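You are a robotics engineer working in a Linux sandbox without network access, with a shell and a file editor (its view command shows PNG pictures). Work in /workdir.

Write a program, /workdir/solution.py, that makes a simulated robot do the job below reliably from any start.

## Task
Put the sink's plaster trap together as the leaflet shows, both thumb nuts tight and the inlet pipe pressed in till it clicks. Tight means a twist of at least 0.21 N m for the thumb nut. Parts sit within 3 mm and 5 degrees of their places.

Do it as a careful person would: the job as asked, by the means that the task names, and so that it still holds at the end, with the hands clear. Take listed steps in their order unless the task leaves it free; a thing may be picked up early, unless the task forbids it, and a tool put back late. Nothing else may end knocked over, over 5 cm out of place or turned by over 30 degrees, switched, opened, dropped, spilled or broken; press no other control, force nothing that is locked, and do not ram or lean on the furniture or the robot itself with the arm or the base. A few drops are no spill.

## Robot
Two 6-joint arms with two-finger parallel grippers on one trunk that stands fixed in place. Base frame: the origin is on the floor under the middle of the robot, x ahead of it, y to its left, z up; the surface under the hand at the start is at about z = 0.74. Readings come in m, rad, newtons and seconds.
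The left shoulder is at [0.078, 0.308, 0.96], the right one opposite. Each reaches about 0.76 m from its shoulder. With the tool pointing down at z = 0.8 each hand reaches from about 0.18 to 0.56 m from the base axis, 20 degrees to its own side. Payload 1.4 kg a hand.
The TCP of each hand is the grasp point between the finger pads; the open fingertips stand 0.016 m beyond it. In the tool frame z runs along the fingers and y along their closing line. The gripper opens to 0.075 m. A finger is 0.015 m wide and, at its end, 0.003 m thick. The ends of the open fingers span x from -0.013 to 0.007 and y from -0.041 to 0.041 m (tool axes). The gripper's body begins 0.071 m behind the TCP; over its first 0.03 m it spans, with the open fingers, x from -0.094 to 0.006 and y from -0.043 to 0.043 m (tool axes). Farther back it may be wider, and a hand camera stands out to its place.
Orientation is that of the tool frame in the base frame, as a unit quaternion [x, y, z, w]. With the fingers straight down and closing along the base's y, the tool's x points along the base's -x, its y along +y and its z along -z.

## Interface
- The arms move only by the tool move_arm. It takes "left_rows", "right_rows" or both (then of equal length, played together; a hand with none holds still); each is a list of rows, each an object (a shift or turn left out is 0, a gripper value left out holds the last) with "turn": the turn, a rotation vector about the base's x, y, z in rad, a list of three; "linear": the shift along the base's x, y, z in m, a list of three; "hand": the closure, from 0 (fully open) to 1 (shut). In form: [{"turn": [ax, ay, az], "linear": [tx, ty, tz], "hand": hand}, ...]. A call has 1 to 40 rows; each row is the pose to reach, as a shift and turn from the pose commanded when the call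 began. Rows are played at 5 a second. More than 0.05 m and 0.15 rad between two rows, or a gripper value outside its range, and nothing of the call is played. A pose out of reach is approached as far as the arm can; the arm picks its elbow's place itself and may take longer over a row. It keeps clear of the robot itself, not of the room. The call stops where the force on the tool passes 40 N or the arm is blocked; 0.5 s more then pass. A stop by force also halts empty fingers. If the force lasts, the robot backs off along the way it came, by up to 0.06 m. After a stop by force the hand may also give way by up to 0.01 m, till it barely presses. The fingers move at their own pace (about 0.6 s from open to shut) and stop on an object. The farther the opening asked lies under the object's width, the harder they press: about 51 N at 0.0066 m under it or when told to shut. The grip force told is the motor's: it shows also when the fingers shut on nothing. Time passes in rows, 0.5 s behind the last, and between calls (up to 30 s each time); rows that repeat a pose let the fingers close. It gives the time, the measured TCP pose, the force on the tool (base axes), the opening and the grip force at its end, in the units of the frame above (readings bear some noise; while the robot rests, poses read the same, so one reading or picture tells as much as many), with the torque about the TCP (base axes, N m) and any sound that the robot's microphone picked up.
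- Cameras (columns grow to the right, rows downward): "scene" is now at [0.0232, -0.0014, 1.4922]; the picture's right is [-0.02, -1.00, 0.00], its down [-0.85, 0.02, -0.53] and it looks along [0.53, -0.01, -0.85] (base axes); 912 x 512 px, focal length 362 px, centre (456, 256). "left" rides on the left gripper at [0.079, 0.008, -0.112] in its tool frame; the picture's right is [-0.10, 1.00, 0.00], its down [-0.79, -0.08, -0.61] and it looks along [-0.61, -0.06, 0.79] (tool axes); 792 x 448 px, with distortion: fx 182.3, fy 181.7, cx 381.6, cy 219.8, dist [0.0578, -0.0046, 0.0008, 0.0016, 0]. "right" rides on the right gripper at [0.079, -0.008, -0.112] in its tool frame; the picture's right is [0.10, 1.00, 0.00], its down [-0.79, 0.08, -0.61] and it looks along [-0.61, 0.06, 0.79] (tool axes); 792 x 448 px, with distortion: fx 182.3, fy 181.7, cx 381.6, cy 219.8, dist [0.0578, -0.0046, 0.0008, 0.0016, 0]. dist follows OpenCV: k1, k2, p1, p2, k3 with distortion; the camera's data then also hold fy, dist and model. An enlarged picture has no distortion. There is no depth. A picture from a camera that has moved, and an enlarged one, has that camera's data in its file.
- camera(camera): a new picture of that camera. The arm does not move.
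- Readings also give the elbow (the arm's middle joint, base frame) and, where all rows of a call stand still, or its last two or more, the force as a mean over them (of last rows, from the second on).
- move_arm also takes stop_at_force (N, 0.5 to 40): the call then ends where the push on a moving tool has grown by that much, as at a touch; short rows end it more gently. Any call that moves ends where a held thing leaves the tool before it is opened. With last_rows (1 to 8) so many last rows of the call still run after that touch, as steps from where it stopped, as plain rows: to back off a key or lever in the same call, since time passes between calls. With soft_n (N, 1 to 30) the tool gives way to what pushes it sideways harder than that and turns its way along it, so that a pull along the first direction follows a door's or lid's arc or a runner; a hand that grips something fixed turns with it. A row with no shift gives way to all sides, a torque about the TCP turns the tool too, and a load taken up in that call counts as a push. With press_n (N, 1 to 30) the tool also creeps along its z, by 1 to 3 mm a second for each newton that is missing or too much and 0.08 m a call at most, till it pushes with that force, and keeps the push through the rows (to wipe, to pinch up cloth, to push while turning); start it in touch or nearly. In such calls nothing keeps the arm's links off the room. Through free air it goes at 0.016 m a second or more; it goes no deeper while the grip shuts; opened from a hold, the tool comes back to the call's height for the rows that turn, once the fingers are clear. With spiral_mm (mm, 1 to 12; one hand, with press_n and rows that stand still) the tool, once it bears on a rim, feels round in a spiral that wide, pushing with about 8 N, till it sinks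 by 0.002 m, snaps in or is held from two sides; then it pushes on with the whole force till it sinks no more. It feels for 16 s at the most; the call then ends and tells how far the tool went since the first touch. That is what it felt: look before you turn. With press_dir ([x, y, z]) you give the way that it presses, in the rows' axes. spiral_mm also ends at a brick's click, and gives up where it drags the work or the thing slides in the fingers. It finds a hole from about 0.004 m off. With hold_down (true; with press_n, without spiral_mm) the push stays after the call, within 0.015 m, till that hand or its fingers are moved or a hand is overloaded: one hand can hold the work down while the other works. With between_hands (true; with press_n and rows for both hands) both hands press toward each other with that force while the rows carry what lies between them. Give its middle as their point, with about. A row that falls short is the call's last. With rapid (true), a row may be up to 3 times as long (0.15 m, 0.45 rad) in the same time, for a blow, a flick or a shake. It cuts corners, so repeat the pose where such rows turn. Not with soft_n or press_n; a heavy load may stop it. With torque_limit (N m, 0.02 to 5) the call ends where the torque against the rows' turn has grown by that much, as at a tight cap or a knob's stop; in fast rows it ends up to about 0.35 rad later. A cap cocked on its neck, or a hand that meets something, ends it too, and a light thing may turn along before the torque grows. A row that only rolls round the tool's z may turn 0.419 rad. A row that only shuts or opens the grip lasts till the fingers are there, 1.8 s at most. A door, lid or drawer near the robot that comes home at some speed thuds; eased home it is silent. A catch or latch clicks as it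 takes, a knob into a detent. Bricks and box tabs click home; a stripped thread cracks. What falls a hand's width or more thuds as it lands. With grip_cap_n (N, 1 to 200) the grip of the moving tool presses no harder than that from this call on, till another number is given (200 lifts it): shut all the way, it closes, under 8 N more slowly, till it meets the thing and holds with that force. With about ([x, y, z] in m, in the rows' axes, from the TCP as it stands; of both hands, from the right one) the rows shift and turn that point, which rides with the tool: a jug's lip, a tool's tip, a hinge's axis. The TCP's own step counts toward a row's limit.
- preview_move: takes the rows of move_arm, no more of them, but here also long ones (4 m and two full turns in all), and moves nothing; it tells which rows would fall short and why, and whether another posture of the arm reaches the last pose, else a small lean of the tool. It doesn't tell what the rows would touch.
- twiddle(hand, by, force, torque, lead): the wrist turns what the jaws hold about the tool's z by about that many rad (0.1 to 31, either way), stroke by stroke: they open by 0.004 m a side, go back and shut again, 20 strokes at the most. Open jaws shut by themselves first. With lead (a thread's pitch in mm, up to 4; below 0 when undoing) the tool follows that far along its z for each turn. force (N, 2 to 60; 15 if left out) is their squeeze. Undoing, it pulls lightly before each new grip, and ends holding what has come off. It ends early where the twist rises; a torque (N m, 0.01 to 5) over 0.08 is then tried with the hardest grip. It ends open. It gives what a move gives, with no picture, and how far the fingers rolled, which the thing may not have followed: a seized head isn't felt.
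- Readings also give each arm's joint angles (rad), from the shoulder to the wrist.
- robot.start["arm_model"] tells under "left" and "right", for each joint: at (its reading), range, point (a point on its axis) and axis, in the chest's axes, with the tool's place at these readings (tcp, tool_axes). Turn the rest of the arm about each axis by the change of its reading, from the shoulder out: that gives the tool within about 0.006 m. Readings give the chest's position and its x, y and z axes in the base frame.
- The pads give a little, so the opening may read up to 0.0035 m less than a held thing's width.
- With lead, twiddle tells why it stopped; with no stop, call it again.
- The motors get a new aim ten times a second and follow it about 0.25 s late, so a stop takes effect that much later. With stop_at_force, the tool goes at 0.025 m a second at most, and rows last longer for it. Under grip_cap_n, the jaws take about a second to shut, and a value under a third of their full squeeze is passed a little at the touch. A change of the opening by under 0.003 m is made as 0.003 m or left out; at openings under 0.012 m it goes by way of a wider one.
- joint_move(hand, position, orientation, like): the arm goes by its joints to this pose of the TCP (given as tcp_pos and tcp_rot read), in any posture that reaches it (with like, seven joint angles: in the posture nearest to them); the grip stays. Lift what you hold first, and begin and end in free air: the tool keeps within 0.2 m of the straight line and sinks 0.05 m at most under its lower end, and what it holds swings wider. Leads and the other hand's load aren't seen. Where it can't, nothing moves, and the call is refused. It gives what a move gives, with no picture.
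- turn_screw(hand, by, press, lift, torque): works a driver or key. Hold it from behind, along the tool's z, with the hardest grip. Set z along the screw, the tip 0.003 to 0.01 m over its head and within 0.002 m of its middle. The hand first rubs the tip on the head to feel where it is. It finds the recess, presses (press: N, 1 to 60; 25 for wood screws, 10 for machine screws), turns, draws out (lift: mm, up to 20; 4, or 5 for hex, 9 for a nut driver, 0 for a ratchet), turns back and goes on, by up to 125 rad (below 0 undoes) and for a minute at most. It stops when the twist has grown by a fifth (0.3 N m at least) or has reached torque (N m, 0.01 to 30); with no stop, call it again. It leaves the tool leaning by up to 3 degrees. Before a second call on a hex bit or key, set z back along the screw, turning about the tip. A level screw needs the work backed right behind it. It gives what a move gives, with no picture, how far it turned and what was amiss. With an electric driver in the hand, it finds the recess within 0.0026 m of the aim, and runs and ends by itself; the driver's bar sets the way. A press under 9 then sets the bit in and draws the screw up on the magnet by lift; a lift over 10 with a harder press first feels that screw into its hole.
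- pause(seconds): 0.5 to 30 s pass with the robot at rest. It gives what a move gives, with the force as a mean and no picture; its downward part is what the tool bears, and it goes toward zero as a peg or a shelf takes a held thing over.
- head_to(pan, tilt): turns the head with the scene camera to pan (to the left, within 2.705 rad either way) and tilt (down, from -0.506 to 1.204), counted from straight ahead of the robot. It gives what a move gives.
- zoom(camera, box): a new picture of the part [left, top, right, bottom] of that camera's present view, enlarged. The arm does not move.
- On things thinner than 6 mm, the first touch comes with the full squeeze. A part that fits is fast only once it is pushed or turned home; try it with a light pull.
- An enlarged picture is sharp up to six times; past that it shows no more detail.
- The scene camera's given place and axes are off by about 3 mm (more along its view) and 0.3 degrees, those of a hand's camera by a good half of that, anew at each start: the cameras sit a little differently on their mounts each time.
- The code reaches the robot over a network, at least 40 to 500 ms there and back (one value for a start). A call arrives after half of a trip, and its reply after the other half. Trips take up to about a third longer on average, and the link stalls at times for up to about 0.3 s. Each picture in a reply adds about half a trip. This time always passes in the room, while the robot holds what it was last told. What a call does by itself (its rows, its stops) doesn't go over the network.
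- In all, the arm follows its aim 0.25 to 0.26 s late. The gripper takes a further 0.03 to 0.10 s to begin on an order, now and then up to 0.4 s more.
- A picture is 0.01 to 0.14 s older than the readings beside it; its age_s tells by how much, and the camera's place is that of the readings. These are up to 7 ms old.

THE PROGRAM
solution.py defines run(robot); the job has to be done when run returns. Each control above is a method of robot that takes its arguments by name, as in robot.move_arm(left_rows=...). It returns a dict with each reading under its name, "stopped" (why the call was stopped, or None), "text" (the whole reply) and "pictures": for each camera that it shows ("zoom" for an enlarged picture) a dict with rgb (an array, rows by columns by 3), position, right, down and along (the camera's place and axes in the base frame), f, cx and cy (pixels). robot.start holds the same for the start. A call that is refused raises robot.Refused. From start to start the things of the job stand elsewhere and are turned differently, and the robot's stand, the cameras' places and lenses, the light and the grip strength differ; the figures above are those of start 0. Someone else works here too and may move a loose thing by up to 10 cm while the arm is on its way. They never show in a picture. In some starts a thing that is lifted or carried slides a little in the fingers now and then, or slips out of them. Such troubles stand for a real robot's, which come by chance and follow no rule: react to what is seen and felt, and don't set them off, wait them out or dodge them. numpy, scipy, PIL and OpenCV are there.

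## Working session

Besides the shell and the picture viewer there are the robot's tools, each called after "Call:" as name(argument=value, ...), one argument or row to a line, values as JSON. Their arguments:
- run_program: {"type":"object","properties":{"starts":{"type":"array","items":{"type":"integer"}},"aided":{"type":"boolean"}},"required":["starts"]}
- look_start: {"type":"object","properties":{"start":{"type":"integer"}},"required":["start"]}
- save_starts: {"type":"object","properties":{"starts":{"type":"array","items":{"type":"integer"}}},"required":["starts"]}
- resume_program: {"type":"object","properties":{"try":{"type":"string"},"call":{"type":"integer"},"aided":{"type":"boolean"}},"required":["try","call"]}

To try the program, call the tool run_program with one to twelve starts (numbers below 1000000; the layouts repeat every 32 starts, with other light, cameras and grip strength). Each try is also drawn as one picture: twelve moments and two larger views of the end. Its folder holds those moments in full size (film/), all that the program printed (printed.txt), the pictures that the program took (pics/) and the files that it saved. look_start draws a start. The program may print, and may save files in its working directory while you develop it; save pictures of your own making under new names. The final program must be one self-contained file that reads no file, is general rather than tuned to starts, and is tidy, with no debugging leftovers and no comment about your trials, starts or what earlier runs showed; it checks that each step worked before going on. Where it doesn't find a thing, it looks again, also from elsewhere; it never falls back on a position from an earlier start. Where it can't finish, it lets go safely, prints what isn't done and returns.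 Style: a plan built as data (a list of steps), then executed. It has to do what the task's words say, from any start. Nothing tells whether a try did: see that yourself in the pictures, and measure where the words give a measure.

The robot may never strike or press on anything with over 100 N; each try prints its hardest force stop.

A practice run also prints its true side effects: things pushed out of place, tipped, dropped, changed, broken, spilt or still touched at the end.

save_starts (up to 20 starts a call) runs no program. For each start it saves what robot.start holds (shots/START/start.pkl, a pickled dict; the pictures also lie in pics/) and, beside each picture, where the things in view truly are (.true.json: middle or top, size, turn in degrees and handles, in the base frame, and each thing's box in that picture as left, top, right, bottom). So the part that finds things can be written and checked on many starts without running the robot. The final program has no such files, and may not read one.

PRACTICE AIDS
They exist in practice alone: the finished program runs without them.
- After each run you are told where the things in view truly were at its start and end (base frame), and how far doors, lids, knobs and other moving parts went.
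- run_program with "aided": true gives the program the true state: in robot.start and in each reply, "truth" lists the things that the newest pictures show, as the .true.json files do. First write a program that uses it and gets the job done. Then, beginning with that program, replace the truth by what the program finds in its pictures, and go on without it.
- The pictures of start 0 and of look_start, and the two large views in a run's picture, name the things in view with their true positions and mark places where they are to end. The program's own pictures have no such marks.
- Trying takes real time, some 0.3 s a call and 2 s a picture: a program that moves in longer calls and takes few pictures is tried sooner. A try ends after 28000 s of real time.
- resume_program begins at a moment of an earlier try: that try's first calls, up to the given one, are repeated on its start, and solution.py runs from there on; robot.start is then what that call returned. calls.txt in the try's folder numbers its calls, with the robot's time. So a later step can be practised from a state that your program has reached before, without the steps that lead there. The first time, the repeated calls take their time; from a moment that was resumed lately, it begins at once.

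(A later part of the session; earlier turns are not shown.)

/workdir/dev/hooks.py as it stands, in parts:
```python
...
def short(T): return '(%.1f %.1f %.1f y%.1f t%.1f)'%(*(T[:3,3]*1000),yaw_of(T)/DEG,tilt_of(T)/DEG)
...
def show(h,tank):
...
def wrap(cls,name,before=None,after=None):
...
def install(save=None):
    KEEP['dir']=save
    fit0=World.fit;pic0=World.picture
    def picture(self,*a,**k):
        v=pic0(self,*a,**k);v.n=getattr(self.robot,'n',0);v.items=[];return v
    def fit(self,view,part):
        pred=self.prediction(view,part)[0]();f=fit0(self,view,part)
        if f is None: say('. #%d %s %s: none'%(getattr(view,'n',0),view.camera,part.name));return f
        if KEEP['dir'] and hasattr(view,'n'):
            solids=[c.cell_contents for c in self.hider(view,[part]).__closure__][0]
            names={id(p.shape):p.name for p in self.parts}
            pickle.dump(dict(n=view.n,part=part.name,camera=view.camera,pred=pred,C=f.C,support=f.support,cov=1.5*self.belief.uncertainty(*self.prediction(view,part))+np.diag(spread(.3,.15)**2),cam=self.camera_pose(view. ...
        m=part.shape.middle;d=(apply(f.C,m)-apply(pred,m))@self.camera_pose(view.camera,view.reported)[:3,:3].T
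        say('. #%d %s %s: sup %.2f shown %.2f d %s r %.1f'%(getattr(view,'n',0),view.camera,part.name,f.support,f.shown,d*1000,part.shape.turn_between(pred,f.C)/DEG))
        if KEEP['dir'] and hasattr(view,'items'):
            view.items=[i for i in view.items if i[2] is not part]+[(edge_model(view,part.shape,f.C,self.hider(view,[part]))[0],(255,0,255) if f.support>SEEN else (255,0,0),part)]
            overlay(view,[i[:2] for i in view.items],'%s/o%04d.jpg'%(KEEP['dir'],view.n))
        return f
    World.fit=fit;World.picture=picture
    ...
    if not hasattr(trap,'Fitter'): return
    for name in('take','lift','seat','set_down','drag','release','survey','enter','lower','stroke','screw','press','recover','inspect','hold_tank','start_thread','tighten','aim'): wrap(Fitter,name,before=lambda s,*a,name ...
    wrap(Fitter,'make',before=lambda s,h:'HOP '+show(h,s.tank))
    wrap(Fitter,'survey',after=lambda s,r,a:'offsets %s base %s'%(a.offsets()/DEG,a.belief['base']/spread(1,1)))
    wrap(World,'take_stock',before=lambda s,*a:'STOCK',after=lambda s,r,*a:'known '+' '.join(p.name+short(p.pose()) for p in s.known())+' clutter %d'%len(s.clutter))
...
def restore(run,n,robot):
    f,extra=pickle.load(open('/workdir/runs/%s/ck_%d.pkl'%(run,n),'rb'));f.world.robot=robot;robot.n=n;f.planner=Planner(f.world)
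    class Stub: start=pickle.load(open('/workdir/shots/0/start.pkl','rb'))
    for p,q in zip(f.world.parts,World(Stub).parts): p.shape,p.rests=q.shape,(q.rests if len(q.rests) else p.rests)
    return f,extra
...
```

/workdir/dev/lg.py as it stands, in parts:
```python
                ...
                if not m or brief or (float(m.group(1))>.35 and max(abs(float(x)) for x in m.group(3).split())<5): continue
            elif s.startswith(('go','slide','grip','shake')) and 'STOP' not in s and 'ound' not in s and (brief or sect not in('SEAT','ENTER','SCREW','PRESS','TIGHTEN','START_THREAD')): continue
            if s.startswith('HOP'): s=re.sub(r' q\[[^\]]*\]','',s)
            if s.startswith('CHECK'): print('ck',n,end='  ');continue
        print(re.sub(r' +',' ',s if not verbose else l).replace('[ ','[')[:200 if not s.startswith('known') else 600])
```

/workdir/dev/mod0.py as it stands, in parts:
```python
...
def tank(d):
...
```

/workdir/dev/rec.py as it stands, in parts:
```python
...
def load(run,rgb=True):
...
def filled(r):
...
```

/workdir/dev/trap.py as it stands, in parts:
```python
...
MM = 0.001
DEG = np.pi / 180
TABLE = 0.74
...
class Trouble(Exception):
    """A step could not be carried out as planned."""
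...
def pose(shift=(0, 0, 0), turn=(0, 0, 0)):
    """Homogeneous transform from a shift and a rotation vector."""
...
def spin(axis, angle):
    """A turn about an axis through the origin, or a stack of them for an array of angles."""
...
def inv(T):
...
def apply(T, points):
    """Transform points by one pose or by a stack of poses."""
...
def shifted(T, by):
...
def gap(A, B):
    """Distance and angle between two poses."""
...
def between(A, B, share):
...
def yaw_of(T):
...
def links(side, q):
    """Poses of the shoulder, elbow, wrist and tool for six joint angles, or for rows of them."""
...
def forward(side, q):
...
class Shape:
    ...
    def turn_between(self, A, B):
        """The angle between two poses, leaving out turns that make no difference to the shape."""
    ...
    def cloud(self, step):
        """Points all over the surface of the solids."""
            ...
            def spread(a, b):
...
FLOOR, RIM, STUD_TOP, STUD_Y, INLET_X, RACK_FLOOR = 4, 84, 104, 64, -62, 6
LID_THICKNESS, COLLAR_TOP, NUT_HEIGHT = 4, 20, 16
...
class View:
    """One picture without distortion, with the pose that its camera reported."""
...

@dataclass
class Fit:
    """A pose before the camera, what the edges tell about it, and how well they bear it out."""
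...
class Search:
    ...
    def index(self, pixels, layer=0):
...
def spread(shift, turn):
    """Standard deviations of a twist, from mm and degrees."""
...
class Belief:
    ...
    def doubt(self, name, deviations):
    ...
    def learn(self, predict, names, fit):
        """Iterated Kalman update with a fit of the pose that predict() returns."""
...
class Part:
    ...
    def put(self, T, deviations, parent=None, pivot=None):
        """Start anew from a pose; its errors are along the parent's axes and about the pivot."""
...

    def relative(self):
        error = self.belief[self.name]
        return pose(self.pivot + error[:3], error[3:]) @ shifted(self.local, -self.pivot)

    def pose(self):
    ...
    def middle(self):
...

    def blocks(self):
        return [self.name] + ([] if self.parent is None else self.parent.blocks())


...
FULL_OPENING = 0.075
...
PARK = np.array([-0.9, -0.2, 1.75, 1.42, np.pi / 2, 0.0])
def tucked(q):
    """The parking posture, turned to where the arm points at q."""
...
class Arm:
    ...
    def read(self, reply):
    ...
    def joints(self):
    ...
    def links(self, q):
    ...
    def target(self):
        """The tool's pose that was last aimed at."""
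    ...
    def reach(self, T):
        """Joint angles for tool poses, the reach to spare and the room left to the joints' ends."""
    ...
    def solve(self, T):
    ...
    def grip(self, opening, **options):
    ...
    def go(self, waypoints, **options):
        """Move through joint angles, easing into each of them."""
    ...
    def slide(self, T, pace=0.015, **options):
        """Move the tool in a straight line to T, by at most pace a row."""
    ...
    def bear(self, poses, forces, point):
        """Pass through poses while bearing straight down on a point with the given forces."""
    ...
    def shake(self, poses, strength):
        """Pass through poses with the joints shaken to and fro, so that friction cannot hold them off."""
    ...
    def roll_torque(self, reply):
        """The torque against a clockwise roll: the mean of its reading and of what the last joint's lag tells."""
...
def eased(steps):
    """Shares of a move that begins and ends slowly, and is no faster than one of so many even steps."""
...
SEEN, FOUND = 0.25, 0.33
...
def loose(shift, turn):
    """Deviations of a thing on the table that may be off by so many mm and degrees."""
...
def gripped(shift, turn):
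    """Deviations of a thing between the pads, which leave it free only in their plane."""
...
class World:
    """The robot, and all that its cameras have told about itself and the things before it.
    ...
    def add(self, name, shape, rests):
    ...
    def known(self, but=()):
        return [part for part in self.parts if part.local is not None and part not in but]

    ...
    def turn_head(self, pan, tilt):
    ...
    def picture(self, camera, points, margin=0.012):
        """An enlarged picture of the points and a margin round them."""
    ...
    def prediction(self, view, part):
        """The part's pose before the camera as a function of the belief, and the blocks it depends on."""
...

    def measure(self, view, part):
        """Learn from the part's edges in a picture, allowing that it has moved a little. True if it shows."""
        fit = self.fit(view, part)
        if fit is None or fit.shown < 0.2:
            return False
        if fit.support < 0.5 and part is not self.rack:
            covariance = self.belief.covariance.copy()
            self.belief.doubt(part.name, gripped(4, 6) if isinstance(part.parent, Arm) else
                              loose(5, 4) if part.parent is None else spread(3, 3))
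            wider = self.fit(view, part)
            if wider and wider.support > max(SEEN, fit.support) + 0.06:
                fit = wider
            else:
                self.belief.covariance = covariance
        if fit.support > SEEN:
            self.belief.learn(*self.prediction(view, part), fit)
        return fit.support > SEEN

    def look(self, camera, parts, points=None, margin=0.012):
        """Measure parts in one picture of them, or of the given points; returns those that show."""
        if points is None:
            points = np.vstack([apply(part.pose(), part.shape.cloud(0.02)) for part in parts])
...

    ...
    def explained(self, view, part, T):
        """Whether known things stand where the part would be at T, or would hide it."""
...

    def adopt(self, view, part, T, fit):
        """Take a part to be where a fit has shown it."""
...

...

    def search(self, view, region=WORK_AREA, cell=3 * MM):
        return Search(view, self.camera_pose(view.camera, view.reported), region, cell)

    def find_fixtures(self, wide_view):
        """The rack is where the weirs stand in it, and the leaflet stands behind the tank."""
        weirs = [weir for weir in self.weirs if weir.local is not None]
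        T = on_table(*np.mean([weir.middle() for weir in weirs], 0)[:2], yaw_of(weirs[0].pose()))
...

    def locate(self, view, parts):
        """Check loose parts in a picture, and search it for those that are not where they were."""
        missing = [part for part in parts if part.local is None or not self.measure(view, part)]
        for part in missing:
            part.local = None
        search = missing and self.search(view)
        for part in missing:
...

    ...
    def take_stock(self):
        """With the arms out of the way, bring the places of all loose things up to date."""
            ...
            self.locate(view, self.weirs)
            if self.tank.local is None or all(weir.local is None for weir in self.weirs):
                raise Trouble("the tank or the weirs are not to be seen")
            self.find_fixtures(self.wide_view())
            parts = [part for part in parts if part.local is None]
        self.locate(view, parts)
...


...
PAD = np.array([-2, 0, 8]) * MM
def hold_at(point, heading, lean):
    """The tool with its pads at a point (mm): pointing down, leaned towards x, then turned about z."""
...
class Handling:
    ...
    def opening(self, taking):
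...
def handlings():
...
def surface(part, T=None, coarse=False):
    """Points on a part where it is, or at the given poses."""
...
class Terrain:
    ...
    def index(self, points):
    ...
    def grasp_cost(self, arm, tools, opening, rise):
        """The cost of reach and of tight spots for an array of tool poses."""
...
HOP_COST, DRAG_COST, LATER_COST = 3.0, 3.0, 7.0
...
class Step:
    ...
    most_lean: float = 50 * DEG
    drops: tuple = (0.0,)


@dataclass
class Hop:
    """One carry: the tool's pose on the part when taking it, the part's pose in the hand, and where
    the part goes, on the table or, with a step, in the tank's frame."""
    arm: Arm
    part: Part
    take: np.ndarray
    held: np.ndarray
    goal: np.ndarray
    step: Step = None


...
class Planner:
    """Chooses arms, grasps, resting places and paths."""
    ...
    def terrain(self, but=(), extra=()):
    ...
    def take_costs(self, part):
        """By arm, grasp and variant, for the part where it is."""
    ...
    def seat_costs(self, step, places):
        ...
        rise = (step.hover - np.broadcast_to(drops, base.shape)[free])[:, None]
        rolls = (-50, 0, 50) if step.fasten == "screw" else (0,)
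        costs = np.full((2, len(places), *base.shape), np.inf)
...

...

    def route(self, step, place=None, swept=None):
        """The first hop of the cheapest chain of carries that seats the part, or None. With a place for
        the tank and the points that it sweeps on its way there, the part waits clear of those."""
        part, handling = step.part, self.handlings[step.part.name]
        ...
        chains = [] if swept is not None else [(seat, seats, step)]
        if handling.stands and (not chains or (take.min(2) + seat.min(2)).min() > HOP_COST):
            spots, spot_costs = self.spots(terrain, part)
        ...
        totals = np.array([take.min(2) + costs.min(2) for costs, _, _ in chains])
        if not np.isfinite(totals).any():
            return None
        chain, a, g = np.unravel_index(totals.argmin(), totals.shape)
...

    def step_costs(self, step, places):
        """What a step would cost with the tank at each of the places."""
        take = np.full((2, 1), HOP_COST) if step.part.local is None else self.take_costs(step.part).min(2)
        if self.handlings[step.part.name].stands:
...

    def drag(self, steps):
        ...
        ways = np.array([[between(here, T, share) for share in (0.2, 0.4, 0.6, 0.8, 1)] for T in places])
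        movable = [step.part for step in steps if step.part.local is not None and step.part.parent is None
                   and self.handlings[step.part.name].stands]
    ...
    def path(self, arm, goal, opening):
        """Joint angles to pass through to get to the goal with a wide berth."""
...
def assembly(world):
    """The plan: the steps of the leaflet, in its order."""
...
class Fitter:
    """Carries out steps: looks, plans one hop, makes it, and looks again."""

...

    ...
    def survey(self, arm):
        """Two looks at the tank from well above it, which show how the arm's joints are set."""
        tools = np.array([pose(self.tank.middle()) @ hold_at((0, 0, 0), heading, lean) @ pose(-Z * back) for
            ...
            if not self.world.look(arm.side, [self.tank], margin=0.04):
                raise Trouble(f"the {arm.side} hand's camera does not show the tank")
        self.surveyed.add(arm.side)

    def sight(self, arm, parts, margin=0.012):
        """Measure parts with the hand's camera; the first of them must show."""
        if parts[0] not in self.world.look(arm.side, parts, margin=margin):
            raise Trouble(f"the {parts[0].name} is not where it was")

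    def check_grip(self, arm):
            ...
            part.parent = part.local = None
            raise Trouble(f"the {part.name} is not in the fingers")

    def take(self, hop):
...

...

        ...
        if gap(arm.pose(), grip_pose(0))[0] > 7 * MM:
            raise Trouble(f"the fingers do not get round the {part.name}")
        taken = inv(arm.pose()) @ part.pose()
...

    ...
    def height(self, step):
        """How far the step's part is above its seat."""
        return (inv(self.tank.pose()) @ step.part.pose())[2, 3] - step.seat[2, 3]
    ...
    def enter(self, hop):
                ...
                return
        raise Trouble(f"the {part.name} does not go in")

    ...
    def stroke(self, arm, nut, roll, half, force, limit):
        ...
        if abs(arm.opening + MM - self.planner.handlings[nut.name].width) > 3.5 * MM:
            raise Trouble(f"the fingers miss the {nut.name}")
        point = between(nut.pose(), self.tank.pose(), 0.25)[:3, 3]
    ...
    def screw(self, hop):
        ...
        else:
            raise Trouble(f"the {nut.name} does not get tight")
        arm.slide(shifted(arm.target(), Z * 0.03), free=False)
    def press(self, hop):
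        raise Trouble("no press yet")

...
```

```bash
cd /workdir; python3 dev/lg.py 025 -b | sed -e 's/> roll //' -e 's/twist //' | awk '/^-?[0-9]+ /{printf "%s | ", $1" "$2" "$4" "$6" z"$8" h"$12; if($1==90||$1==30) print ""; next}{print}'
```

```text
== 025_start1
HOP right first nut take(305.8 -210.3 759.4 y-88.8 t0.1) spare 275 -> seat (296.5 -44.8 828.4 y46.1 t0.2) spare 120
bear #192 r at [300.5 -38.7 853.7] err [4.1 7. 0.2] F [4.1 3. 3.5] w 25.0 in tank (-7.9 -62.4 94.4 y-120.3 t1.8)
bear #193 r at [295.8 -44.1 853. ] err [0.3 0. -0.2] F [1.6 2.4 3.8] w 25.3 in tank (-0.1 -63.7 93.7 y60.1 t0.2)
bear #195 r at [296.8 -44.4 857. ] err [-1.2 1.7 -1.1] F [1.8 1.8 0.2] w 40.3
bear #199 r at [295.8 -43.7 856.9] err [-1.7 0.9 -1.6] F [2.6 1.1 1.8] w 25.0
bear #200 r at [295.8 -45. 856.8] err [-0.1 -0.2 -2. ] F [-1.7 -1.7 1.5] w 25.0
-45 0.05 0.74 0.04 z-1.8 h94.2 | bear #201 r at [295.2 -44.3 856.8] err [0.6 0.5 -1.8] F [-0.2 -0.2 3.4] w 25.0
0 0.05 0.77 0.03 z-1.8 h94.2 | bear #202 r at [295. -43.5 856.8] err [1. 0. -1.7] F [3.3 3.3 4.3] w 25.0
45 0.07 0.56 0.11 z-1.7 h94.2 | bear #203 r at [295.2 -42.8 856.7] err [0.7 -0.8 -1.9] F [3.1 1.7 3.7] w 25.0
90 0.04 0.77 0.01 z-1.9 h94.2 | 
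bear #204 r at [295.1 -42.7 857. ] err [0.7 -0.6 -1.6] F [-0.6 0.1 0.4] w 25.0
bear #206 r at [296.5 -43.5 857. ] err [-1.1 1.1 -1. ] F [0.4 -0.1 -1.2] w 40.0
bear #210 r at [295.4 -43.4 856.2] err [-1.5 0.6 -2.1] F [1.7 1.2 2.6] w 25.0
bear #211 r at [294.6 -45.5 856.1] err [-0.8 -0.9 -2.2] F [-2.3 -3. 1.4] w 25.0
-45 0.06 0.89 0.04 z-2.1 h93.9 | bear #212 r at [293.9 -45.1 856.2] err [-0.2 -0.8 -2.1] F [-0.2 -0.2 1.9] w 25.0
0 0.08 0.72 0.10 z-2.0 h93.9 | bear #213 r at [293.7 -43.9 855.9] err [0.3 -0.9 -2.3] F [2.8 3.1 3.1] w 25.0
45 0.09 0.83 0.10 z-2.3 h93.9 | bear #214 r at [294.1 -43.1 855.4] err [0.2 -1.6 -2.8] F [2.9 2.7 3.5] w 25.0
90 0.08 0.97 0.05 z-2.8 h93.9 | 
bear #215 r at [293.7 -42.9 856.2] err [-0.2 -1.3 -2. ] F [-1.3 -1.1 -0.6] w 25.0
bear #217 r at [295.8 -43.5 856.8] err [-1.1 0.6 -0.9] F [-0.6 -0.3 -1. ] w 40.0
bear #221 r at [294.4 -43. 856.7] err [-1.7 1. -1.3] F [1.6 0.2 1.9] w 25.0
bear #222 r at [294.6 -45.1 856.4] err [0.2 -0.2 -1.5] F [-1.6 -2.3 2.5] w 25.0
-45 0.06 1.05 0.01 z-1.6 h93.6 | bear #223 r at [294.3 -44.5 856.3] err [1.1 -0.2 -1.6] F [-0.1 -0.1 2.8] w 25.0
0 0.10 0.96 0.10 z-1.6 h93.6 | bear #224 r at [294. -43.5 856.5] err [1.4 -0.6 -1.5] F [2.1 0.9 2.7] w 25.0
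45 0.08 0.98 0.05 z-1.5 h93.6 | bear #225 r at [293.7 -43.7 856.1] err [0.7 -2.2 -1.9] F [2.6 1.6 3.6] w 25.0
90 0.08 0.81 0.08 z-1.9 h93.6 | 
bear #226 r at [293.6 -43.4 856.5] err [0.6 -1.8 -1.5] F [-2.9 -2.1 -0.2] w 25.0
bear #228 r at [295.6 -42.6 856.9] err [-0.5 1.5 -0.6] F [1.6 2. -0.3] w 40.0
bear #232 r at [293.7 -44.2 856.7] err [-1.9 0. -1.1] F [0.5 0.4 2.6] w 25.3
bear #233 r at [293.3 -46.2 856.6] err [-0.8 -1.2 -1.3] F [-2.2 -3.4 2.3] w 25.0
-45 0.07 0.94 0.04 z-1.2 h93.4 | bear #234 r at [292.3 -45.3 856.4] err [-0.5 -0.9 -1.4] F [0. -2. 3.1] w 25.0
0 0.11 0.99 0.11 z-1.4 h93.4 | bear #235 r at [291.3 -44.2 855.9] err [-0.8 -1.1 -1.9] F [-1.7 -2.1 2.9] w 25.0
45 0.05 0.65 0.05 z-1.9 h93.4 | bear #236 r at [292.3 -43. 856.4] err [-0.3 -1.4 -1.4] F [3.6 2. 1. ] w 25.0
90 0.08 0.82 0.09 z-1.4 h93.4 | 
bear #237 r at [292.3 -42.5 856.7] err [-0.2 -0.9 -1.1] F [-2.3 -2.6 -1. ] w 25.0
bear #239 r at [294.8 -42.5 856.9] err [-0.8 1.7 -0.4] F [2. 2.1 0.3] w 40.0
bear #243 r at [293.8 -43.5 856.2] err [-1.2 0.8 -1.2] F [3.3 3.3 4.2] w 25.3
bear #244 r at [292.4 -45.6 855.7] err [-0.9 -0.4 -1.6] F [0.2 0.4 3.5] w 25.0
-45 0.05 0.65 0.06 z-1.7 h93.0 | bear #245 r at [291.7 -45.3 855.3] err [-0.4 -0.6 -2.1] F [-4.2 -4.4 2. ] w 25.0
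0 0.06 0.73 0.05 z-2.1 h93.0 | bear #246 r at [291.8 -44.3 855.5] err [0.4 -1. -2. ] F [-1.1 -0.2 3.3] w 25.0
45 0.08 0.94 0.06 z-2.0 h93.0 | bear #247 r at [290.3 -44.6 855.2] err [-1.5 -2.8 -2.3] F [0.7 1.1 2.2] w 25.0
90 0.07 0.81 0.06 z-2.3 h93.0 | 
bear #248 r at [290.1 -43.6 855.7] err [-1.7 -1.8 -1.7] F [-2.2 -1.3 -0.5] w 25.0
bear #250 r at [294.4 -42.8 856.8] err [-0.5 1.6 -0.1] F [3.4 4.2 -0.6] w 40.0
bear #254 r at [291.4 -45.1 856.5] err [-1.9 -0.1 -0.9] F [2.6 2.8 2.9] w 25.0
bear #255 r at [289. -48. 855.7] err [-2.3 -1.9 -1.6] F [-2. -3.7 2.2] w 25.0
-45 0.06 0.64 0.08 z-1.7 h93.0 | bear #256 r at [287.6 -47.3 855.5] err [-2.9 -2. -1.9] F [-2.3 -2.7 2.5] w 25.0
0 0.08 1.06 0.05 z-1.9 h93.0 | bear #257 r at [287.3 -45.7 855.6] err [-2.5 -1.8 -1.8] F [2.5 1.1 2.8] w 25.0
45 0.07 0.97 0.03 z-1.8 h93.0 | bear #258 r at [288.1 -43.8 855.3] err [-2.2 -1.4 -2.1] F [2.2 1. 2.9] w 25.0
90 0.07 0.86 0.05 z-2.1 h93.0 | 
bear #259 r at [287.4 -43.4 855.6] err [-2.8 -0.9 -1.8] F [-1.4 -0.6 0.1] w 25.0
bear #261 r at [293.1 -43.4 856.6] err [-0.3 1.5 -0.3] F [2.5 2.8 -0.5] w 40.0
bear #265 r at [289.7 -44.9 855.3] err [-2. 0.1 -1.7] F [2. 1.7 3.5] w 25.0
bear #266 r at [288.2 -47.1 854.8] err [-1.4 -1.2 -2. ] F [-1.8 -2.2 2.3] w 25.0
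-45 0.07 0.60 0.10 z-2.3 h92.7 | bear #267 r at [287.3 -46.9 854.4] err [-1.5 -1.5 -2.6] F [-0.8 -1.1 3.3] w 25.0
0 0.07 0.87 0.05 z-2.7 h92.7 | bear #268 r at [286.6 -45.1 854.6] err [-1.6 -1.1 -2.5] F [3.6 1.1 2.7] w 25.0
45 0.06 0.97 0.02 z-2.5 h92.7 | bear #269 r at [286.8 -43.3 854.5] err [-1.9 -0.8 -2.5] F [4.9 3.3 2.2] w 25.0
90 0.10 1.05 0.08 z-2.5 h92.7 | 
bear #270 r at [286.5 -43.1 854.7] err [-2.1 -0.6 -2.4] F [-2.1 -1.6 -0.2] w 25.0
bear #272 r at [291.4 -43.1 855.8] err [-0.3 1.9 -0.8] F [2.5 2.4 -0.1] w 40.0
bear #276 r at [288.9 -45.2 854.7] err [-1.4 -0.5 -1.9] F [-0.5 -1.6 0.9] w 25.0
bear #277 r at [286.8 -47.1 853.9] err [-1.4 -1.6 -2.4] F [-0.4 -0.7 5.2] w 25.0
-45 0.09 1.05 0.07 z-2.8 h92.2 | bear #278 r at [285. -46.6 853.7] err [-2.4 -1.7 -2.9] F [-4.3 -4.9 2.2] w 25.0
0 0.10 0.80 0.12 z-3.0 h92.2 | bear #279 r at [284.9 -44.6 854.1] err [-1.9 -1. -2.5] F [2.6 2.8 0.8] w 25.0
45 0.08 0.99 0.06 z-2.5 h92.2 | bear #280 r at [285.2 -43. 853.8] err [-2. -0.8 -2.9] F [3.6 4.9 2.1] w 25.0
90 0.09 0.99 0.07 z-2.9 h92.2 | 
bear #281 r at [284.9 -42.7 854.2] err [-2.3 -0.5 -2.5] F [-3.4 -2.6 0. ] w 25.0
bear #283 r at [289.5 -43.7 855. ] err [-0.8 1. -1.2] F [0.2 0.6 -1.2] w 40.0
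bear #287 r at [287.9 -43.8 854.1] err [-1.3 1. -2. ] F [3.2 2.2 9.4] w 25.3
bear #288 r at [287.1 -45.9 853.2] err [-0.1 -0.1 -2.5] F [-0.6 -2.4 8.5] w 25.0
-45 0.06 0.77 0.06 z-2.9 h91.7 | bear #289 r at [285.5 -45.6 853. ] err [-0.8 -0.5 -3. ] F [-0.6 -0.4 8.2] w 25.0
0 0.06 0.55 0.08 z-3.1 h91.7 | bear #290 r at [285.2 -44.2 853. ] err [-0.5 -0.5 -3. ] F [1.1 1.9 9.2] w 25.0
45 0.08 0.71 0.10 z-3.1 h91.7 | bear #291 r at [285.4 -43.2 852.6] err [-0.7 -1. -3.5] F [2.1 2.2 7.4] w 25.0
90 0.06 0.72 0.06 z-3.5 h91.7 | 
bear #292 r at [285.4 -42.9 853.8] err [-0.7 -0.6 -2.3] F [-1.1 -0.3 0.3] w 25.0
bear #294 r at [288.7 -44. 854.6] err [-0.5 0.8 -1. ] F [1.4 2.1 -0.2] w 40.0
bear #298 r at [287.1 -43.8 853.1] err [-1.8 0.6 -2.1] F [0.1 -0.2 8.5] w 25.3
bear #299 r at [287.1 -45.1 852.5] err [-0.3 0. -2.5] F [-1.8 -2.8 8.7] w 25.3
-45 0.07 0.92 0.04 z-2.8 h90.9 | bear #300 r at [286.1 -44.2 852.7] err [0. 0.5 -2.5] F [0.4 -0.3 8.8] w 25.0
0 0.08 0.95 0.05 z-2.6 h90.9 | bear #301 r at [286.5 -43.9 852.6] err [1.1 -0.6 -2.7] F [1.4 2.4 6.7] w 25.0
45 0.06 0.85 0.04 z-2.7 h90.9 | bear #302 r at [286.9 -43.3 852.3] err [1. -1.4 -3. ] F [3.2 2.5 7.8] w 25.0
90 0.05 0.48 0.08 z-3.0 h90.9 | 
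bear #303 r at [285.3 -42.6 853.1] err [-0.5 -0.7 -2.2] F [-5.7 -2.5 -1.2] w 25.0
bear #305 r at [288.8 -43.4 854.1] err [-0.2 1.1 -0.7] F [1.9 1.4 -1.3] w 40.0
bear #309 r at [287.2 -43.8 852.5] err [-1.5 0.4 -2.2] F [3.4 0.5 8.8] w 25.3
bear #310 r at [286.9 -45.5 852.2] err [-0.3 -0.5 -2.5] F [-1.3 -2.4 8.1] w 25.0
-45 0.09 0.90 0.08 z-2.6 h90.4 | bear #311 r at [285.7 -45. 852.1] err [-0.2 -0.4 -2.7] F [-1.9 -1.2 7.8] w 25.0
0 0.09 1.02 0.06 z-2.7 h90.4 | bear #312 r at [285.2 -44. 852. ] err [0. -0.8 -2.7] F [2.1 3. 8.3] w 25.0
45 0.06 0.52 0.09 z-2.7 h90.4 | bear #313 r at [285.8 -42.6 851.7] err [0.2 -0.9 -3. ] F [3.9 3.1 7.8] w 25.0
90 0.02 0.38 0.04 z-3.0 h90.4 | 
bear #314 r at [285.1 -41.7 852.4] err [-0.4 0.1 -2.4] F [-1.9 -0.6 -0.4] w 25.0
bear #316 r at [287.9 -43.1 853.6] err [-0.9 1.1 -0.7] F [-1.3 -1. -0.7] w 40.0
bear #320 r at [286.6 -43.1 852.2] err [-2.1 0.9 -1.8] F [2.9 2.3 9.5] w 25.3
bear #321 r at [287.1 -44.7 851.9] err [-0.1 -0. -2. ] F [-3.9 -4.4 8.9] w 25.3
-45 0.21 1.60 0.21 z-2.2 h89.6 | bear #322 r at [287.6 -45.2 853.3] err [0.3 -0.4 -0.7] F [4.1 5.5 0.8] w 25.3
bear #324 r at [286.6 -45.3 854.3] err [-0.2 -0.6 0.4] F [-2.4 -2.7 -1.1] w 40.3
bear #328 r at [286.5 -44.8 852. ] err [-0.7 1. -2.1] F [-0.1 1.3 22.9] w 26.6
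bear #329 r at [285.8 -45.4 851.6] err [-0.9 0.5 -2.4] F [1.2 -1.5 23.2] w 26.6
-15 0.30 2.38 0.25 z-2.5 h89.7 | bear #330 r at [283.2 -46.2 851.5] err [-3.1 -0.8 -2.5] F [-0.3 0.1 24.1] w 26.6
0 0.33 2.47 0.29 z-2.6 h89.7 | bear #331 r at [279.9 -47.7 851.1] err [-6. -2.7 -2.9] F [0.6 2.2 24.8] w 26.9
15 0.34 2.40 0.33 z-3.0 h89.7 | bear #332 r at [275. -48.8 850.8] err [-10.6 -4.3 -3.3] F [-2.5 -0.9 18.3] w 26.6
30 0.49 3.10 0.51 z-3.3 h89.7 | 
bear #333 r at [275.2 -48.2 853.1] err [-10.5 -3.7 -1. ] F [-5.2 -3.7 -2.8] w 26.6
Traceback (most recent call last):
File "solution.py", line 12, in run
if n or not RESUME: f.world.take_stock();hooks.truth(f.world,'nut');hooks.checkpoint(f)
~~~~~~~~~~~~~~~~~~^^
File "/workdir/dev/hooks.py", line 24, in g
try: r=f(self,*a,**k)
~^^^^^^^^^^^^^
File "/workdir/dev/trap.py", line 1178, in take_stock
self.locate(view, parts)
~~~~~~~~~~~^^^^^^^^^^^^^
File "/workdir/dev/trap.py", line 1126, in locate
self.find(search, part)
~~~~~~~~~^^^^^^^^^^^^^^
File "/workdir/dev/trap.py", line 1089, in find
if not self.explained(search.view, part, T)][:4]
~~~~~~~~~~~~~~^^^^^^^^^^^^^^^^^^^^^^
File "/workdir/dev/trap.py", line 1076, in explained
others = [(other.shape, inv(other.pose())) for other in self.known([self.rack])]
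~~~~~~~~~~^^
File "/workdir/dev/trap.py", line 723, in pose
return self.relative() if self.parent is None else self.parent.pose() @ self.relative()
~~~~~~~~~~~~~~~~^^
File "/workdir/dev/trap.py", line 723, in pose
return self.relative() if self.parent is None else self.parent.pose() @ self.relative()
~~~~~~~~~~~~~^^
File "/workdir/dev/trap.py", line 720, in relative
return pose(self.pivot + error[:3], error[3:]) @ shifted(self.local, -self.pivot)
~~~~~~~^^^^^^^^^^^^^^^^^^^^^^^^^
File "/workdir/dev/trap.py", line 73, in shifted
T = T.copy()
^^^^^^
AttributeError: 'NoneType' object has no attribute 'copy'
```

```bash
cd /workdir; sed -i "s/('go','slide','grip','shake')/('go','slide','grip','shake','bear')/" dev/lg.py; python3 dev/lg.py 025 333 -v | grep -v -e '^ *File' -e '\^' | head -24; python3 dev/lg.py 025 178 332 -v | grep 'right tank' | awk '{print $2,$6,$10,$11,$12,$13,$14,$15}' | tr '\n' ';'; cd dev; python3 - <<'EOF'
import rec
L=rec.load('/workdir/runs/025_start1')
for i,(n,k,r) in enumerate(L):
    t=[t for t in r.get('truth') or [] if t['name']=='trap tank']
    if t and r.get('pictures'): print(i+177,t[0]['centre'][:2],t[0]['yaw'],t[0]['tilt'],end=' | ')
EOF
```

```text
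== 025_start1
 bear #333 r at [275.2 -48.2 853.1] err [-10.5 -3.7 -1. ] F [-5.2 -3.7 -2.8] w 26.6
 grip #334 r at [278.6 -46.9 853. ] err [-7.1 -2.4 -1.1] F [-3.4 -2.8 -0.3] w 39.7
 slide #335 r at [282.7 -43.1 882.8] err [-3. 1.5 -1.3] F [-0.2 -0.3 -2.8] w 39.7
 go #336 r at [185. -463.9 1041.2] err [-0. -0.9 0.4] F [1.5 -1.1 1.7] w 39.7
STOCK
 . #337 scene tank: sup 0.07 shown 0.21 d [1.1 -0.9 -1.9] r 0.8
 . #337 scene tank: sup 0.08 shown 0.23 d [1.4 0.1 -2.4] r 1.4
 . #337 scene second nut: sup 0.76 shown 1.00 d [0.2 -0.1 -0.3] r 0.2
 . #337 scene pipe: sup 0.56 shown 1.00 d [0.2 0. -0.4] r 0.2
Traceback (most recent call last):
AttributeError: 'NoneType' object has no attribute 'copy'
#187 0.49 [-1.8 -1.7 0.6] r 0.9 ;#187 0.51 [-1.7 -1.9 0.9] r 0.7 ;#189 0.56 [0.5 0.1 0.1] r 0.5 ;#196       ;#207       ;#218       ;#229       ;#240       ;#251       ;#262       ;#273       ;#284       ;#295       ;#306       ;#317       ;#325 0.26 [1.1 5.1 -2.9] r 2.1 ;177 [0.362, -0.073] -104.0 0 | 179 [0.362, -0.073] -104.0 0 | 181 [0.362, -0.073] -104.0 0 | 185 [0.362, -0.073] -104.0 0 | 187 [0.362, -0.073] -104.0 0 | 189 [0.362, -0.073] -104.0 0 | 190 [0.362, -0.073] -104.0 0 | 196 [0.349, 0.005] -33.0 0 | 207 [0.349, 0.005] -33.0 0 | 218 [0.349, 0.003] -34.0 0 | 229 [0.349, 0.002] -36.0 0 | 240 [0.349, 0.001] -37.0 0 | 251 [0.349, -0.003] -40.0 0 | 262 [0.348, -0.004] -42.0 0 | 273 [0.347, -0.005] -43.0 0 | 284 [0.347, -0.006] -44.0 0 | 295 [0.348, -0.005] -44.0 0 | 306 [0.348, -0.005] -44.0 0 | 317 [0.348, -0.005] -44.0 0 | 325 [0.348, -0.005] -44.0 0 | 337 [0.345, -0.027] -61.0 0 | 
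```

```bash
cd /workdir
python3 - <<'EOF'
p='/workdir/src/d_belief.py';s=open(p).read()
s=s.replace('''    def relative(self):''','''    def lose(self):
        self.parent = self.local = None

    def root(self):
        """The part on which this one sits, or else itself."""
        return self.parent if isinstance(self.parent, Part) else self

    def known(self):
        return self.root().local is not None

    def relative(self):''')
open(p,'w').write(s)

p='/workdir/src/f_world.py';s=open(p).read()
s=s.replace("if part.local is not None and part not in but]","if part.known() and part not in but]")
a=s.index("    def measure(self, view, part):");b=s.index("    def look(self")
s=s[:a]+'''    def measure(self, view, part):
        """Learn from the part's edges in a picture, allowing that it has moved a little.
        True if it shows, False if it does not, None if its place is hidden."""
        fit = self.fit(view, part)
        if fit is None or fit.shown < 0.2:
            return None
        root, kept = part.root(), self.belief.covariance
        for width in (1, 2.5) if part is not self.rack else ():
            if fit.support > (0.5 if width == 1 else FOUND):
                break
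            self.belief.covariance = kept.copy()
            self.belief.doubt(root.name, width * (gripped(4, 6) if root.parent else loose(5, 4)))
            wider = self.fit(view, part)
            if wider and wider.shown > 0.2 and wider.support > max(SEEN, fit.support) + 0.06 * width:
                fit, kept = wider, self.belief.covariance
        self.belief.covariance = kept
        if fit.support > SEEN:
            self.belief.learn(*self.prediction(view, part), fit)
        return bool(fit.support > SEEN)

'''+s[b:]
a=s.index("    def adopt(self");b=s.index("    def search(self")
s=s[:a]+'''    def face(self, part):
        """What shows of a part: of the closed tank, that is the lid."""
        return self.lid if self.lid.parent is part else part

    def adopt(self, view, part, T, fit):
        """Take a part to be where a fit has shown it."""
        part.put(T, loose(30, 20))
        self.belief.learn(*self.prediction(view, self.face(part)), fit)

    def find(self, search, part):
        """Try the likeliest poses in close pictures and keep the best, if any bears out."""
        part.lose()
        face, best = self.face(part), None
        offset = np.eye(4) if face is part else face.relative()
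        candidates = [(score, T) for score, T in search.candidates(face.shape, part.rests @ offset, 14)
                      if not self.explained(search.view, face, T)][:4]
        for score, T in candidates:
            if best and (score < 0.7 * candidates[0][0] or (best[2].support > 0.48 and part.shape.symmetry > 1)):
                break
            part.put(T @ inv(offset), loose(search.cell / MM, 4))
            view = self.picture(search.view.camera, apply(T, face.shape.cloud(0.02)), 0.02)
            fit = self.fit(view, face)
            if fit and fit.shown > 0.25 and fit.support > (best[2].support if best else FOUND):
                best = view, part.pose(), fit
        part.lose()
        if best:
            self.adopt(best[0], part, *best[1:])

'''+s[b:]
s=s.replace('''        missing = [part for part in parts if part.local is None or not self.measure(view, part)]
        for part in missing:
            part.local = None
''','''        missing = [part for part in parts if not part.known() or self.measure(view, self.face(part)) is False]
        for part in missing:
            part.lose()
''')
s=s.replace("if weir.local is not None]","if weir.known()]").replace("if self.tank.local is None or all(weir.local is None for weir in self.weirs):","if not self.tank.known() or not any(weir.known() for weir in self.weirs):").replace("if part.local is None]","if not part.known()]")
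open(p,'w').write(s)

p='/workdir/src/g_plan.py';s=open(p).read()
s=s.replace('''    def route(self, step, place=None, swept=None):
        """The first hop of the cheapest chain of carries that seats the part, or None. With a place for
        the tank and the points that it sweeps on its way there, the part waits clear of those."""''','''    def route(self, step, place=None, swept=None):
        """The first hop of the cheapest chain of carries that seats the part. With a place for the tank
        and the points that it sweeps on its way there, the part waits clear of those."""''')
s=s.replace("        if handling.stands and (not chains or (take.min(2) + seat.min(2)).min() > HOP_COST):","        if handling.stands and not step.entered() and (not chains or (take.min(2) + seat.min(2)).min() > HOP_COST):")
s=s.replace("        if not np.isfinite(totals).any():\n            return None","        if not np.isfinite(totals).any():\n            raise Trouble(f\"there is no way to bring the {part.name} to its place\")")
s=s.replace("HOP_COST) if step.part.local is None else self.take_costs(step.part).min(2)","HOP_COST) if not step.part.known() else self.take_costs(step.part).min(2)")
s=s.replace("if step.part.local is not None and step.part.parent is None","if step.part.known() and step.part.parent is None")
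s=s.replace("rolls = (-50, 0, 50)","rolls = (-90, 0, 90)")
s=s.replace('''    drops: tuple = (0.0,)
''','''    drops: tuple = (0.0,)

    def off(self):
        """How far the part, which is on the tank, is beside its seat, above it and turned from it."""
        T = self.part.relative()
        shift = apply(T, self.part.shape.middle) - apply(self.seat, self.part.shape.middle)
        return np.hypot(*shift[:2]), shift[2], self.part.shape.turn_between(self.seat, T)

    def entered(self):
        if not isinstance(self.part.parent, Part):
            return False
        aside, above, turn = self.off()
        return aside < 4 * MM and above < self.inside and turn < 5 * DEG
''')
s=s.replace('''@dataclass
class Step:''','''@dataclass(eq=False)
class Step:''')
open(p,'w').write(s)

p='/workdir/src/e_arm.py';s=open(p).read()
s=s.replace('''    def blocks(self):''','''    def roll(self):
        """The last joint's angle in degrees, clockwise as seen from behind the tool."""
        return self.joints()[5] / DEG * (1 if self.side == "right" else -1)

    def blocks(self):''')
open(p,'w').write(s)
EOF
cat > src/h_job.py <<'EOF'
# ---------------------------------------------------------------- skills

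THREAD_START, PITCH = 6 * MM, 1 * MM
SNUG, TIGHT = 0.18, 0.37


class Fitter:
    """Carries out steps: looks, plans one hop, makes it, and looks again."""

    def __init__(self, robot):
        self.world = World(robot)
        self.planner, self.tank = Planner(self.world), self.world.tank
        self.surveyed, self.fastened = set(), set()

    # ---- moving and looking

    def begin(self):
        for arm in self.world.arms.values():
            arm.go([tucked(arm.joints()), PARK])
        self.world.turn_head(0.0, 1.0)

    def travel(self, arm, goal, opening=None):
        arm.go(self.planner.path(arm, goal, opening or arm.opening), opening=opening)

    def rise(self, arm, height):
        """Draw the hand straight up, as far as it reaches."""
        tools = np.array([shifted(arm.target(), Z * up) for up in np.linspace(0, height, 11)])
        _, spare, room = arm.reach(tools)
        within = np.cumprod((spare > 2 * MM) & (room > 0.02))[1:].sum()
        if within:
            arm.slide(tools[within], free=False)

    def hover(self, arm, point, distances, roll=0.0):
        """Bring the hand to where its camera looks at a point."""
        tools = np.array([pose(point) @ hold_at((0, 0, 0), heading, lean) @ pose(-Z * back)
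                          for heading, lean, back in product(range(0, 360, 15), range(0, 61, 10), distances)])
        cost = self.planner.terrain().grasp_cost(arm, shifted(tools, -Z * 0.04), 0.04, 0.04)
        q = arm.reach(tools)[0]
        cost += 10 * np.linalg.norm(tools[:, :3, 3] - point, axis=1) + 3 * np.abs(q[:, 5] - roll)
        if not np.isfinite(cost).any():
            raise Trouble(f"the {arm.side} hand finds no place to look from")
        self.travel(arm, q[cost.argmin()], 0.04)

    def survey(self, arm):
        """Two looks at the tank from well above it, which show how the arm's joints are set."""
        for roll in (-0.6, 0.6):
            self.hover(arm, self.tank.middle(), (0.14, 0.18, 0.22), roll)
            if not self.world.look(arm.side, [self.world.face(self.tank)], margin=0.04):
                raise Trouble(f"the {arm.side} hand's camera does not show the tank")
        self.surveyed.add(arm.side)

    def hunt(self, part):
        """Look for a part from elsewhere: with the hands' cameras, over one patch of the table after another."""
        for arm, y in zip(self.world.arms.values(), (0.17, -0.2)):
            if arm.side not in self.surveyed:
                self.survey(arm)
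            for x in (0.33, 0.5, 0.65):
                self.hover(arm, np.array([x, y, TABLE]), (0.22, 0.26, 0.3))
                patch = np.array([(x - 0.14, y - 0.22), (x + 0.14, y + 0.22)])
                view = self.world.picture(arm.side, np.array(list(product(*patch.T, [TABLE]))))
                self.world.find(self.world.search(view, patch), part)
                if part.known():
                    return self.travel(arm, PARK)
            self.travel(arm, PARK)
        raise Trouble(f"the {part.name} is nowhere to be seen")

    def sight(self, arm, parts, margin=0.012):
        """Measure parts with the hand's camera; the first of them must show."""
        if parts[0] not in self.world.look(arm.side, parts, margin=margin):
            raise Trouble(f"the {parts[0].name} is not where it was")

    def guides(self):
        """The parts that show where the seats are."""
        return list(dict.fromkeys([self.world.face(self.tank), self.tank]))

    # ---- carrying

    def grips(self, arm, part):
        return abs(arm.opening + MM - self.planner.handlings[part.name].width) < 3.5 * MM

    def check_grip(self, arm):
        if not self.grips(arm, arm.held):
            part, arm.held = arm.held, None
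            part.lose()
            raise Trouble(f"the {part.name} is not in the fingers")

    def take(self, hop):
        arm, part, handling = hop.arm, hop.part, self.planner.handlings[hop.part.name]
        if arm.side not in self.surveyed:
            self.survey(arm)

        def grip_pose(height):
            return shifted(part.pose() @ hop.take, Z * height)

        self.travel(arm, arm.solve(grip_pose(0.045)), handling.opening(True))
        self.sight(arm, [self.world.face(part)], 0.025)
        arm.slide(grip_pose(0.02))
        self.sight(arm, [self.world.face(part)])
        arm.slide(grip_pose(0), free=False)
        if gap(arm.pose(), grip_pose(0))[0] > 7 * MM:
            raise Trouble(f"the fingers do not get round the {part.name}")
        taken = inv(arm.pose()) @ part.pose()
        arm.grip(0)
        if not self.grips(arm, part):
            raise Trouble(f"the fingers miss the {part.name}")
        arm.held = part
        part.put(arm.pose() @ shifted(hop.held, (apply(taken @ hop.take, PAD) - PAD) * (1, 0, 1)),
                 gripped(2, 3), arm, PAD)

    def lift(self, arm, height):
        self.rise(arm, height)
        self.check_grip(arm)
        self.sight(arm, [arm.held])

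    def release(self, arm, T, deviations, parent=None):
        """Open the fingers and note that the part is left at T."""
        part, arm.held = arm.held, None
        arm.grip(self.planner.handlings[part.name].opening(False))
        part.put(T, deviations, parent)

    def set_down(self, arm, goal):
        part, lift = arm.held, self.planner.handlings[arm.held.name].lift

        def tool_at(height):
            return shifted(goal, Z * height) @ inv(part.relative())

        self.travel(arm, arm.solve(tool_at(lift)))
        self.check_grip(arm)
        self.world.look(arm.side, [part])
        arm.slide(tool_at(-2 * MM), 0.008, free=False)
        self.release(arm, goal, loose(3, 3))
        self.rise(arm, lift)

    def drag(self, arm, goal):
        self.rise(arm, 3 * MM)
        arm.slide(shifted(goal, Z * 3 * MM) @ inv(self.tank.relative()), 0.01, free=False)
        arm.slide(goal @ inv(self.tank.relative()), free=False)
        self.release(arm, goal, loose(6, 4))
        self.rise(arm, 0.045)

    # ---- fitting

    def height(self, step):
        """How far the step's part is above its seat."""
        return (inv(self.tank.pose()) @ step.part.pose())[2, 3] - step.seat[2, 3]

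    def tool_over(self, hop, height, turn=0.0):
        """The tool's pose with the held part at a height above its seat, turned clockwise by some degrees."""
        goal = shifted(hop.goal, Z * (height + hop.step.seat[2, 3] - hop.goal[2, 3]))
        return self.tank.pose() @ goal @ spin(Z, -turn * DEG) @ inv(hop.part.relative())

    def enter(self, hop):
        """Bring the held part into the mouth of its seat; a nut is turned on by half a turn."""
        arm, part, step = hop.arm, hop.part, hop.step
        turn = -90 * (step.fasten == "screw")
        self.travel(arm, arm.solve(self.tool_over(hop, step.hover, turn)))
        self.check_grip(arm)
        self.sight(arm, [part] + self.guides())
        for attempt in range(4):
            arm.slide(self.tool_over(hop, step.mouth + 7 * MM, turn), free=False)
            self.sight(arm, [part] + self.guides())
            self.world.look("scene", [part] + self.guides())
            heights = step.mouth + np.r_[np.linspace(6, -6, 12), np.linspace(-6, -14, 8)] * MM
            arm.shake([self.tool_over(hop, max(height, -4 * MM), turn) for height in heights], 0.6 + 0.2 * attempt)
            if turn:
                arm.bear([self.tool_over(hop, THREAD_START, turn * (1 - 2 * share)) for share in eased(15)],
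                         3, part.middle())
            self.check_grip(arm)
            if self.height(step) < step.inside:
                return
            self.rise(arm, 0.025)
        raise Trouble(f"the {part.name} does not go in")

    def lower(self, hop):
        arm, step, drop = hop.arm, hop.step, hop.goal[2, 3] - hop.step.seat[2, 3]
        arm.slide(self.tool_over(hop, drop - 2 * MM), 0.008, free=False)
        left = max(self.height(step) - drop, 0)
        self.release(arm, self.tank.pose() @ shifted(hop.goal, Z * (left - drop)),
                     spread((1.5, 1.5, 2 + drop / MM / 4), 2), self.tank)
        self.rise(arm, step.hover - drop - 0.03)

    def stroke(self, arm, nut, half, force, limit):
        """Roll the open fingers back round a nut, grip it and turn it on till the twist passes a limit,
        bearing down on it so that the tank stays put. Returns the last twist."""
        def tool(roll):
            top = apply(nut.pose(), Z * NUT_HEIGHT * MM)
            out = top - arm.links(PARK)[0, :3, 3]
            return hold_at(top / MM, np.arctan2(out[1], out[0]) / DEG - roll, 0)

        def rolls(start, end, pace):
            return [tool(start + (end - start) * share) for share in eased(abs(end - start) / pace)]

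        arm.bear(rolls(arm.roll(), -half, 15), 0, nut.middle())
        self.tank.put(self.tank.pose(), loose(1.5, 4), pivot=nut.middle())
        self.world.belief.doubt(nut.name, spread((0, 0, 0.7), 0))
        self.sight(arm, [self.world.lid, nut])
        arm.slide(tool(-half), free=False)
        arm.grip(0)
        if not self.grips(arm, nut):
            raise Trouble(f"the fingers miss the {nut.name}")
        point = between(nut.pose(), self.tank.pose(), 0.25)[:3, 3]
        arm.bear([tool(-half)] * 4, np.linspace(0.25, 1, 4) * force, point)
        for roll in np.linspace(-half, half, 5)[1:]:
            twist = arm.roll_torque(arm.bear(rolls(roll - half / 2, roll, 12), force, point))
            if twist > limit:
                break
        nut.local[2, 3] = max(nut.local[2, 3] - (roll + half) / 360 * PITCH, (RIM + LID_THICKNESS) * MM)
        arm.bear([arm.pose()] * 3, np.linspace(0.6, 0, 3) * force, point)
        arm.grip(0.044)
        return twist

    def screw(self, hop):
        arm, nut, step = hop.arm, hop.part, hop.step
        self.release(arm, self.tank.pose() @ shifted(hop.goal, Z * self.height(step)),
                     spread((0.3, 0.3, 1), 0.3), self.tank)
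        twist = 0.0
        for _ in range(30):
            if twist < SNUG:
                twist = self.stroke(arm, nut, 90, 10 if self.height(step) < 4 * MM else 4, SNUG)
            elif (twist := self.stroke(arm, nut, 30, 24, TIGHT)) > TIGHT:
                return self.rise(arm, 0.03)
        raise Trouble(f"the {nut.name} does not get tight")

    def press(self, hop):
        raise Trouble("no press yet")

    # ---- one step

    def make(self, hop):
        arm, step = hop.arm, hop.step
        entered, on_tank = step and step.entered(), hop.part.parent is self.tank
        self.take(hop)
        if hop.part is self.tank:
            return self.drag(arm, hop.goal)
        if entered:
            hop.goal = hop.goal @ spin(Z, yaw_of(inv(self.tank.pose() @ hop.goal) @ hop.part.pose()))
        else:
            self.lift(arm, 0.105 if on_tank else self.planner.handlings[hop.part.name].lift)
            if not step:
                return self.set_down(arm, hop.goal)
            self.enter(hop)
        getattr(self, step.fasten)(hop)
        self.fastened.add(step)
        self.world.look(arm.side, self.guides() + [hop.part])

    def next_hop(self, steps):
        drag = self.planner.drag(steps)
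        if drag is None:
            return self.planner.route(steps[0])
        hop, blockers, swept = drag
        if not blockers:
            return hop
        return self.planner.route(next(step for step in steps if step.part is blockers[0]), hop.goal, swept)

    def done(self, step):
        """Whether the step's part has been fastened and a close picture shows it on its seat."""
        part = step.part
        if part.parent is not self.tank or step not in self.fastened:
            return False
        view = self.world.picture("scene", surface(self.tank, coarse=True), 0.03)
        self.world.measure(view, self.guides()[0])
        if self.world.measure(view, part) is False:
            part.lose()
            return False
        aside, above, turn = step.off()
        return np.hypot(aside, above) < 3 * MM and turn < 5 * DEG

    def recover(self, origin):
        """Put back what a hand holds, and park the arms."""
        for arm in self.world.arms.values():
            if arm.held is self.tank or (arm.held and origin is None):
                self.release(arm, arm.held.pose(), loose(6, 4), None if arm.held is self.tank else self.tank)
            elif arm.held:
                self.rise(arm, 0.1)
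                self.set_down(arm, origin)
            if np.abs(arm.joints() - PARK).max() > 0.1:
                arm.grip(min(arm.opening + 0.012, FULL_OPENING))
                self.rise(arm, 0.05)
                self.travel(arm, PARK)

    def carry_out(self, steps):
        """Do the first of the steps; the later ones have a say in where the tank stands."""
        step, troubles, hops = steps[0], 0, 0
        while not self.done(step):
            origin, hops = None, hops + 1
            try:
                self.world.take_stock()
                for part in (self.tank, step.part):
                    if not part.known():
                        self.hunt(part)
                hop = self.next_hop(steps)
                origin = hop.part.pose() if hop.part.parent is None else None
                self.make(hop)
                self.travel(hop.arm, PARK)
            except Trouble as trouble:
                print(f"{step.name}: {trouble}")
                self.recover(origin)
                troubles += 1
            if troubles > 5 or hops > 14:
                raise Trouble("too many tries")


def run(robot):
    fitter = Fitter(robot)
    steps = assembly(fitter.world)
    try:
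        fitter.begin()
        while steps:
            fitter.carry_out(steps)
            print("Done:", steps.pop(0).name)
    except (Trouble, robot.Refused) as trouble:
        print(f"Stopped ({trouble}). Not done:", "; ".join(step.name for step in steps))
EOF
python3 - <<'EOF'
p='/workdir/dev/hooks.py';s=open(p).read()
s=s.replace("'tighten','aim')","'hunt','done')")
s=s.replace("    wrap(Fitter,'survey',after","""    wrap(Arm,'roll_torque',after=lambda s,r,reply:'> %.0f:%.2f'%(s.roll(),r))
    wrap(Fitter,'done',after=lambda s,r,step:step.part.parent is s.tank and 'off %s %s %s'%(step.part.name,np.array(step.off())/(MM,MM,DEG),r))
    wrap(Fitter,'survey',after""")
s=s.replace("f.planner=Planner(f.world)\n","f.planner=Planner(f.world)\n    if not hasattr(f,'fastened'): f.fastened=set()\n")
open(p,'w').write(s)
p='/workdir/dev/lg.py';s=open(p).read()
s=s.replace("            if s.startswith('CHECK')","            if s.startswith('> '): print(s[2:],end=' ');continue\n            if s.startswith('CHECK')")
open(p,'w').write(s)
EOF
python3 dev/build.py; cd dev; python3 - <<'EOF'
import os;os.environ['OMP_NUM_THREADS']='1'
from trap import *
import hooks,rec,time
class R: n=0
f,_=hooks.restore('016_start1',177,R());w=f.world
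L=rec.load('/workdir/runs/025_start1');v=View('scene',rec.filled(L[337-177][2])['pictures']['zoom'])
t=time.time();w.tank.lose();S=w.search(v)
for sc,T in S.candidates(w.lid.shape,w.tank.rests@w.lid.relative(),5): print(round(sc,3),hooks.short(T))
print(time.time()-t)
EOF
```

```text
1887 lines
0.276 (335.0 -15.0 824.0 y-60.0 t0.0)
0.188 (335.0 -15.0 824.0 y120.0 t0.0)
0.132 (668.0 6.0 824.0 y-120.0 t0.0)
0.131 (686.0 438.0 824.0 y-100.0 t0.0)
0.124 (674.0 27.0 824.0 y-105.0 t0.0)
1.0494837760925293
```

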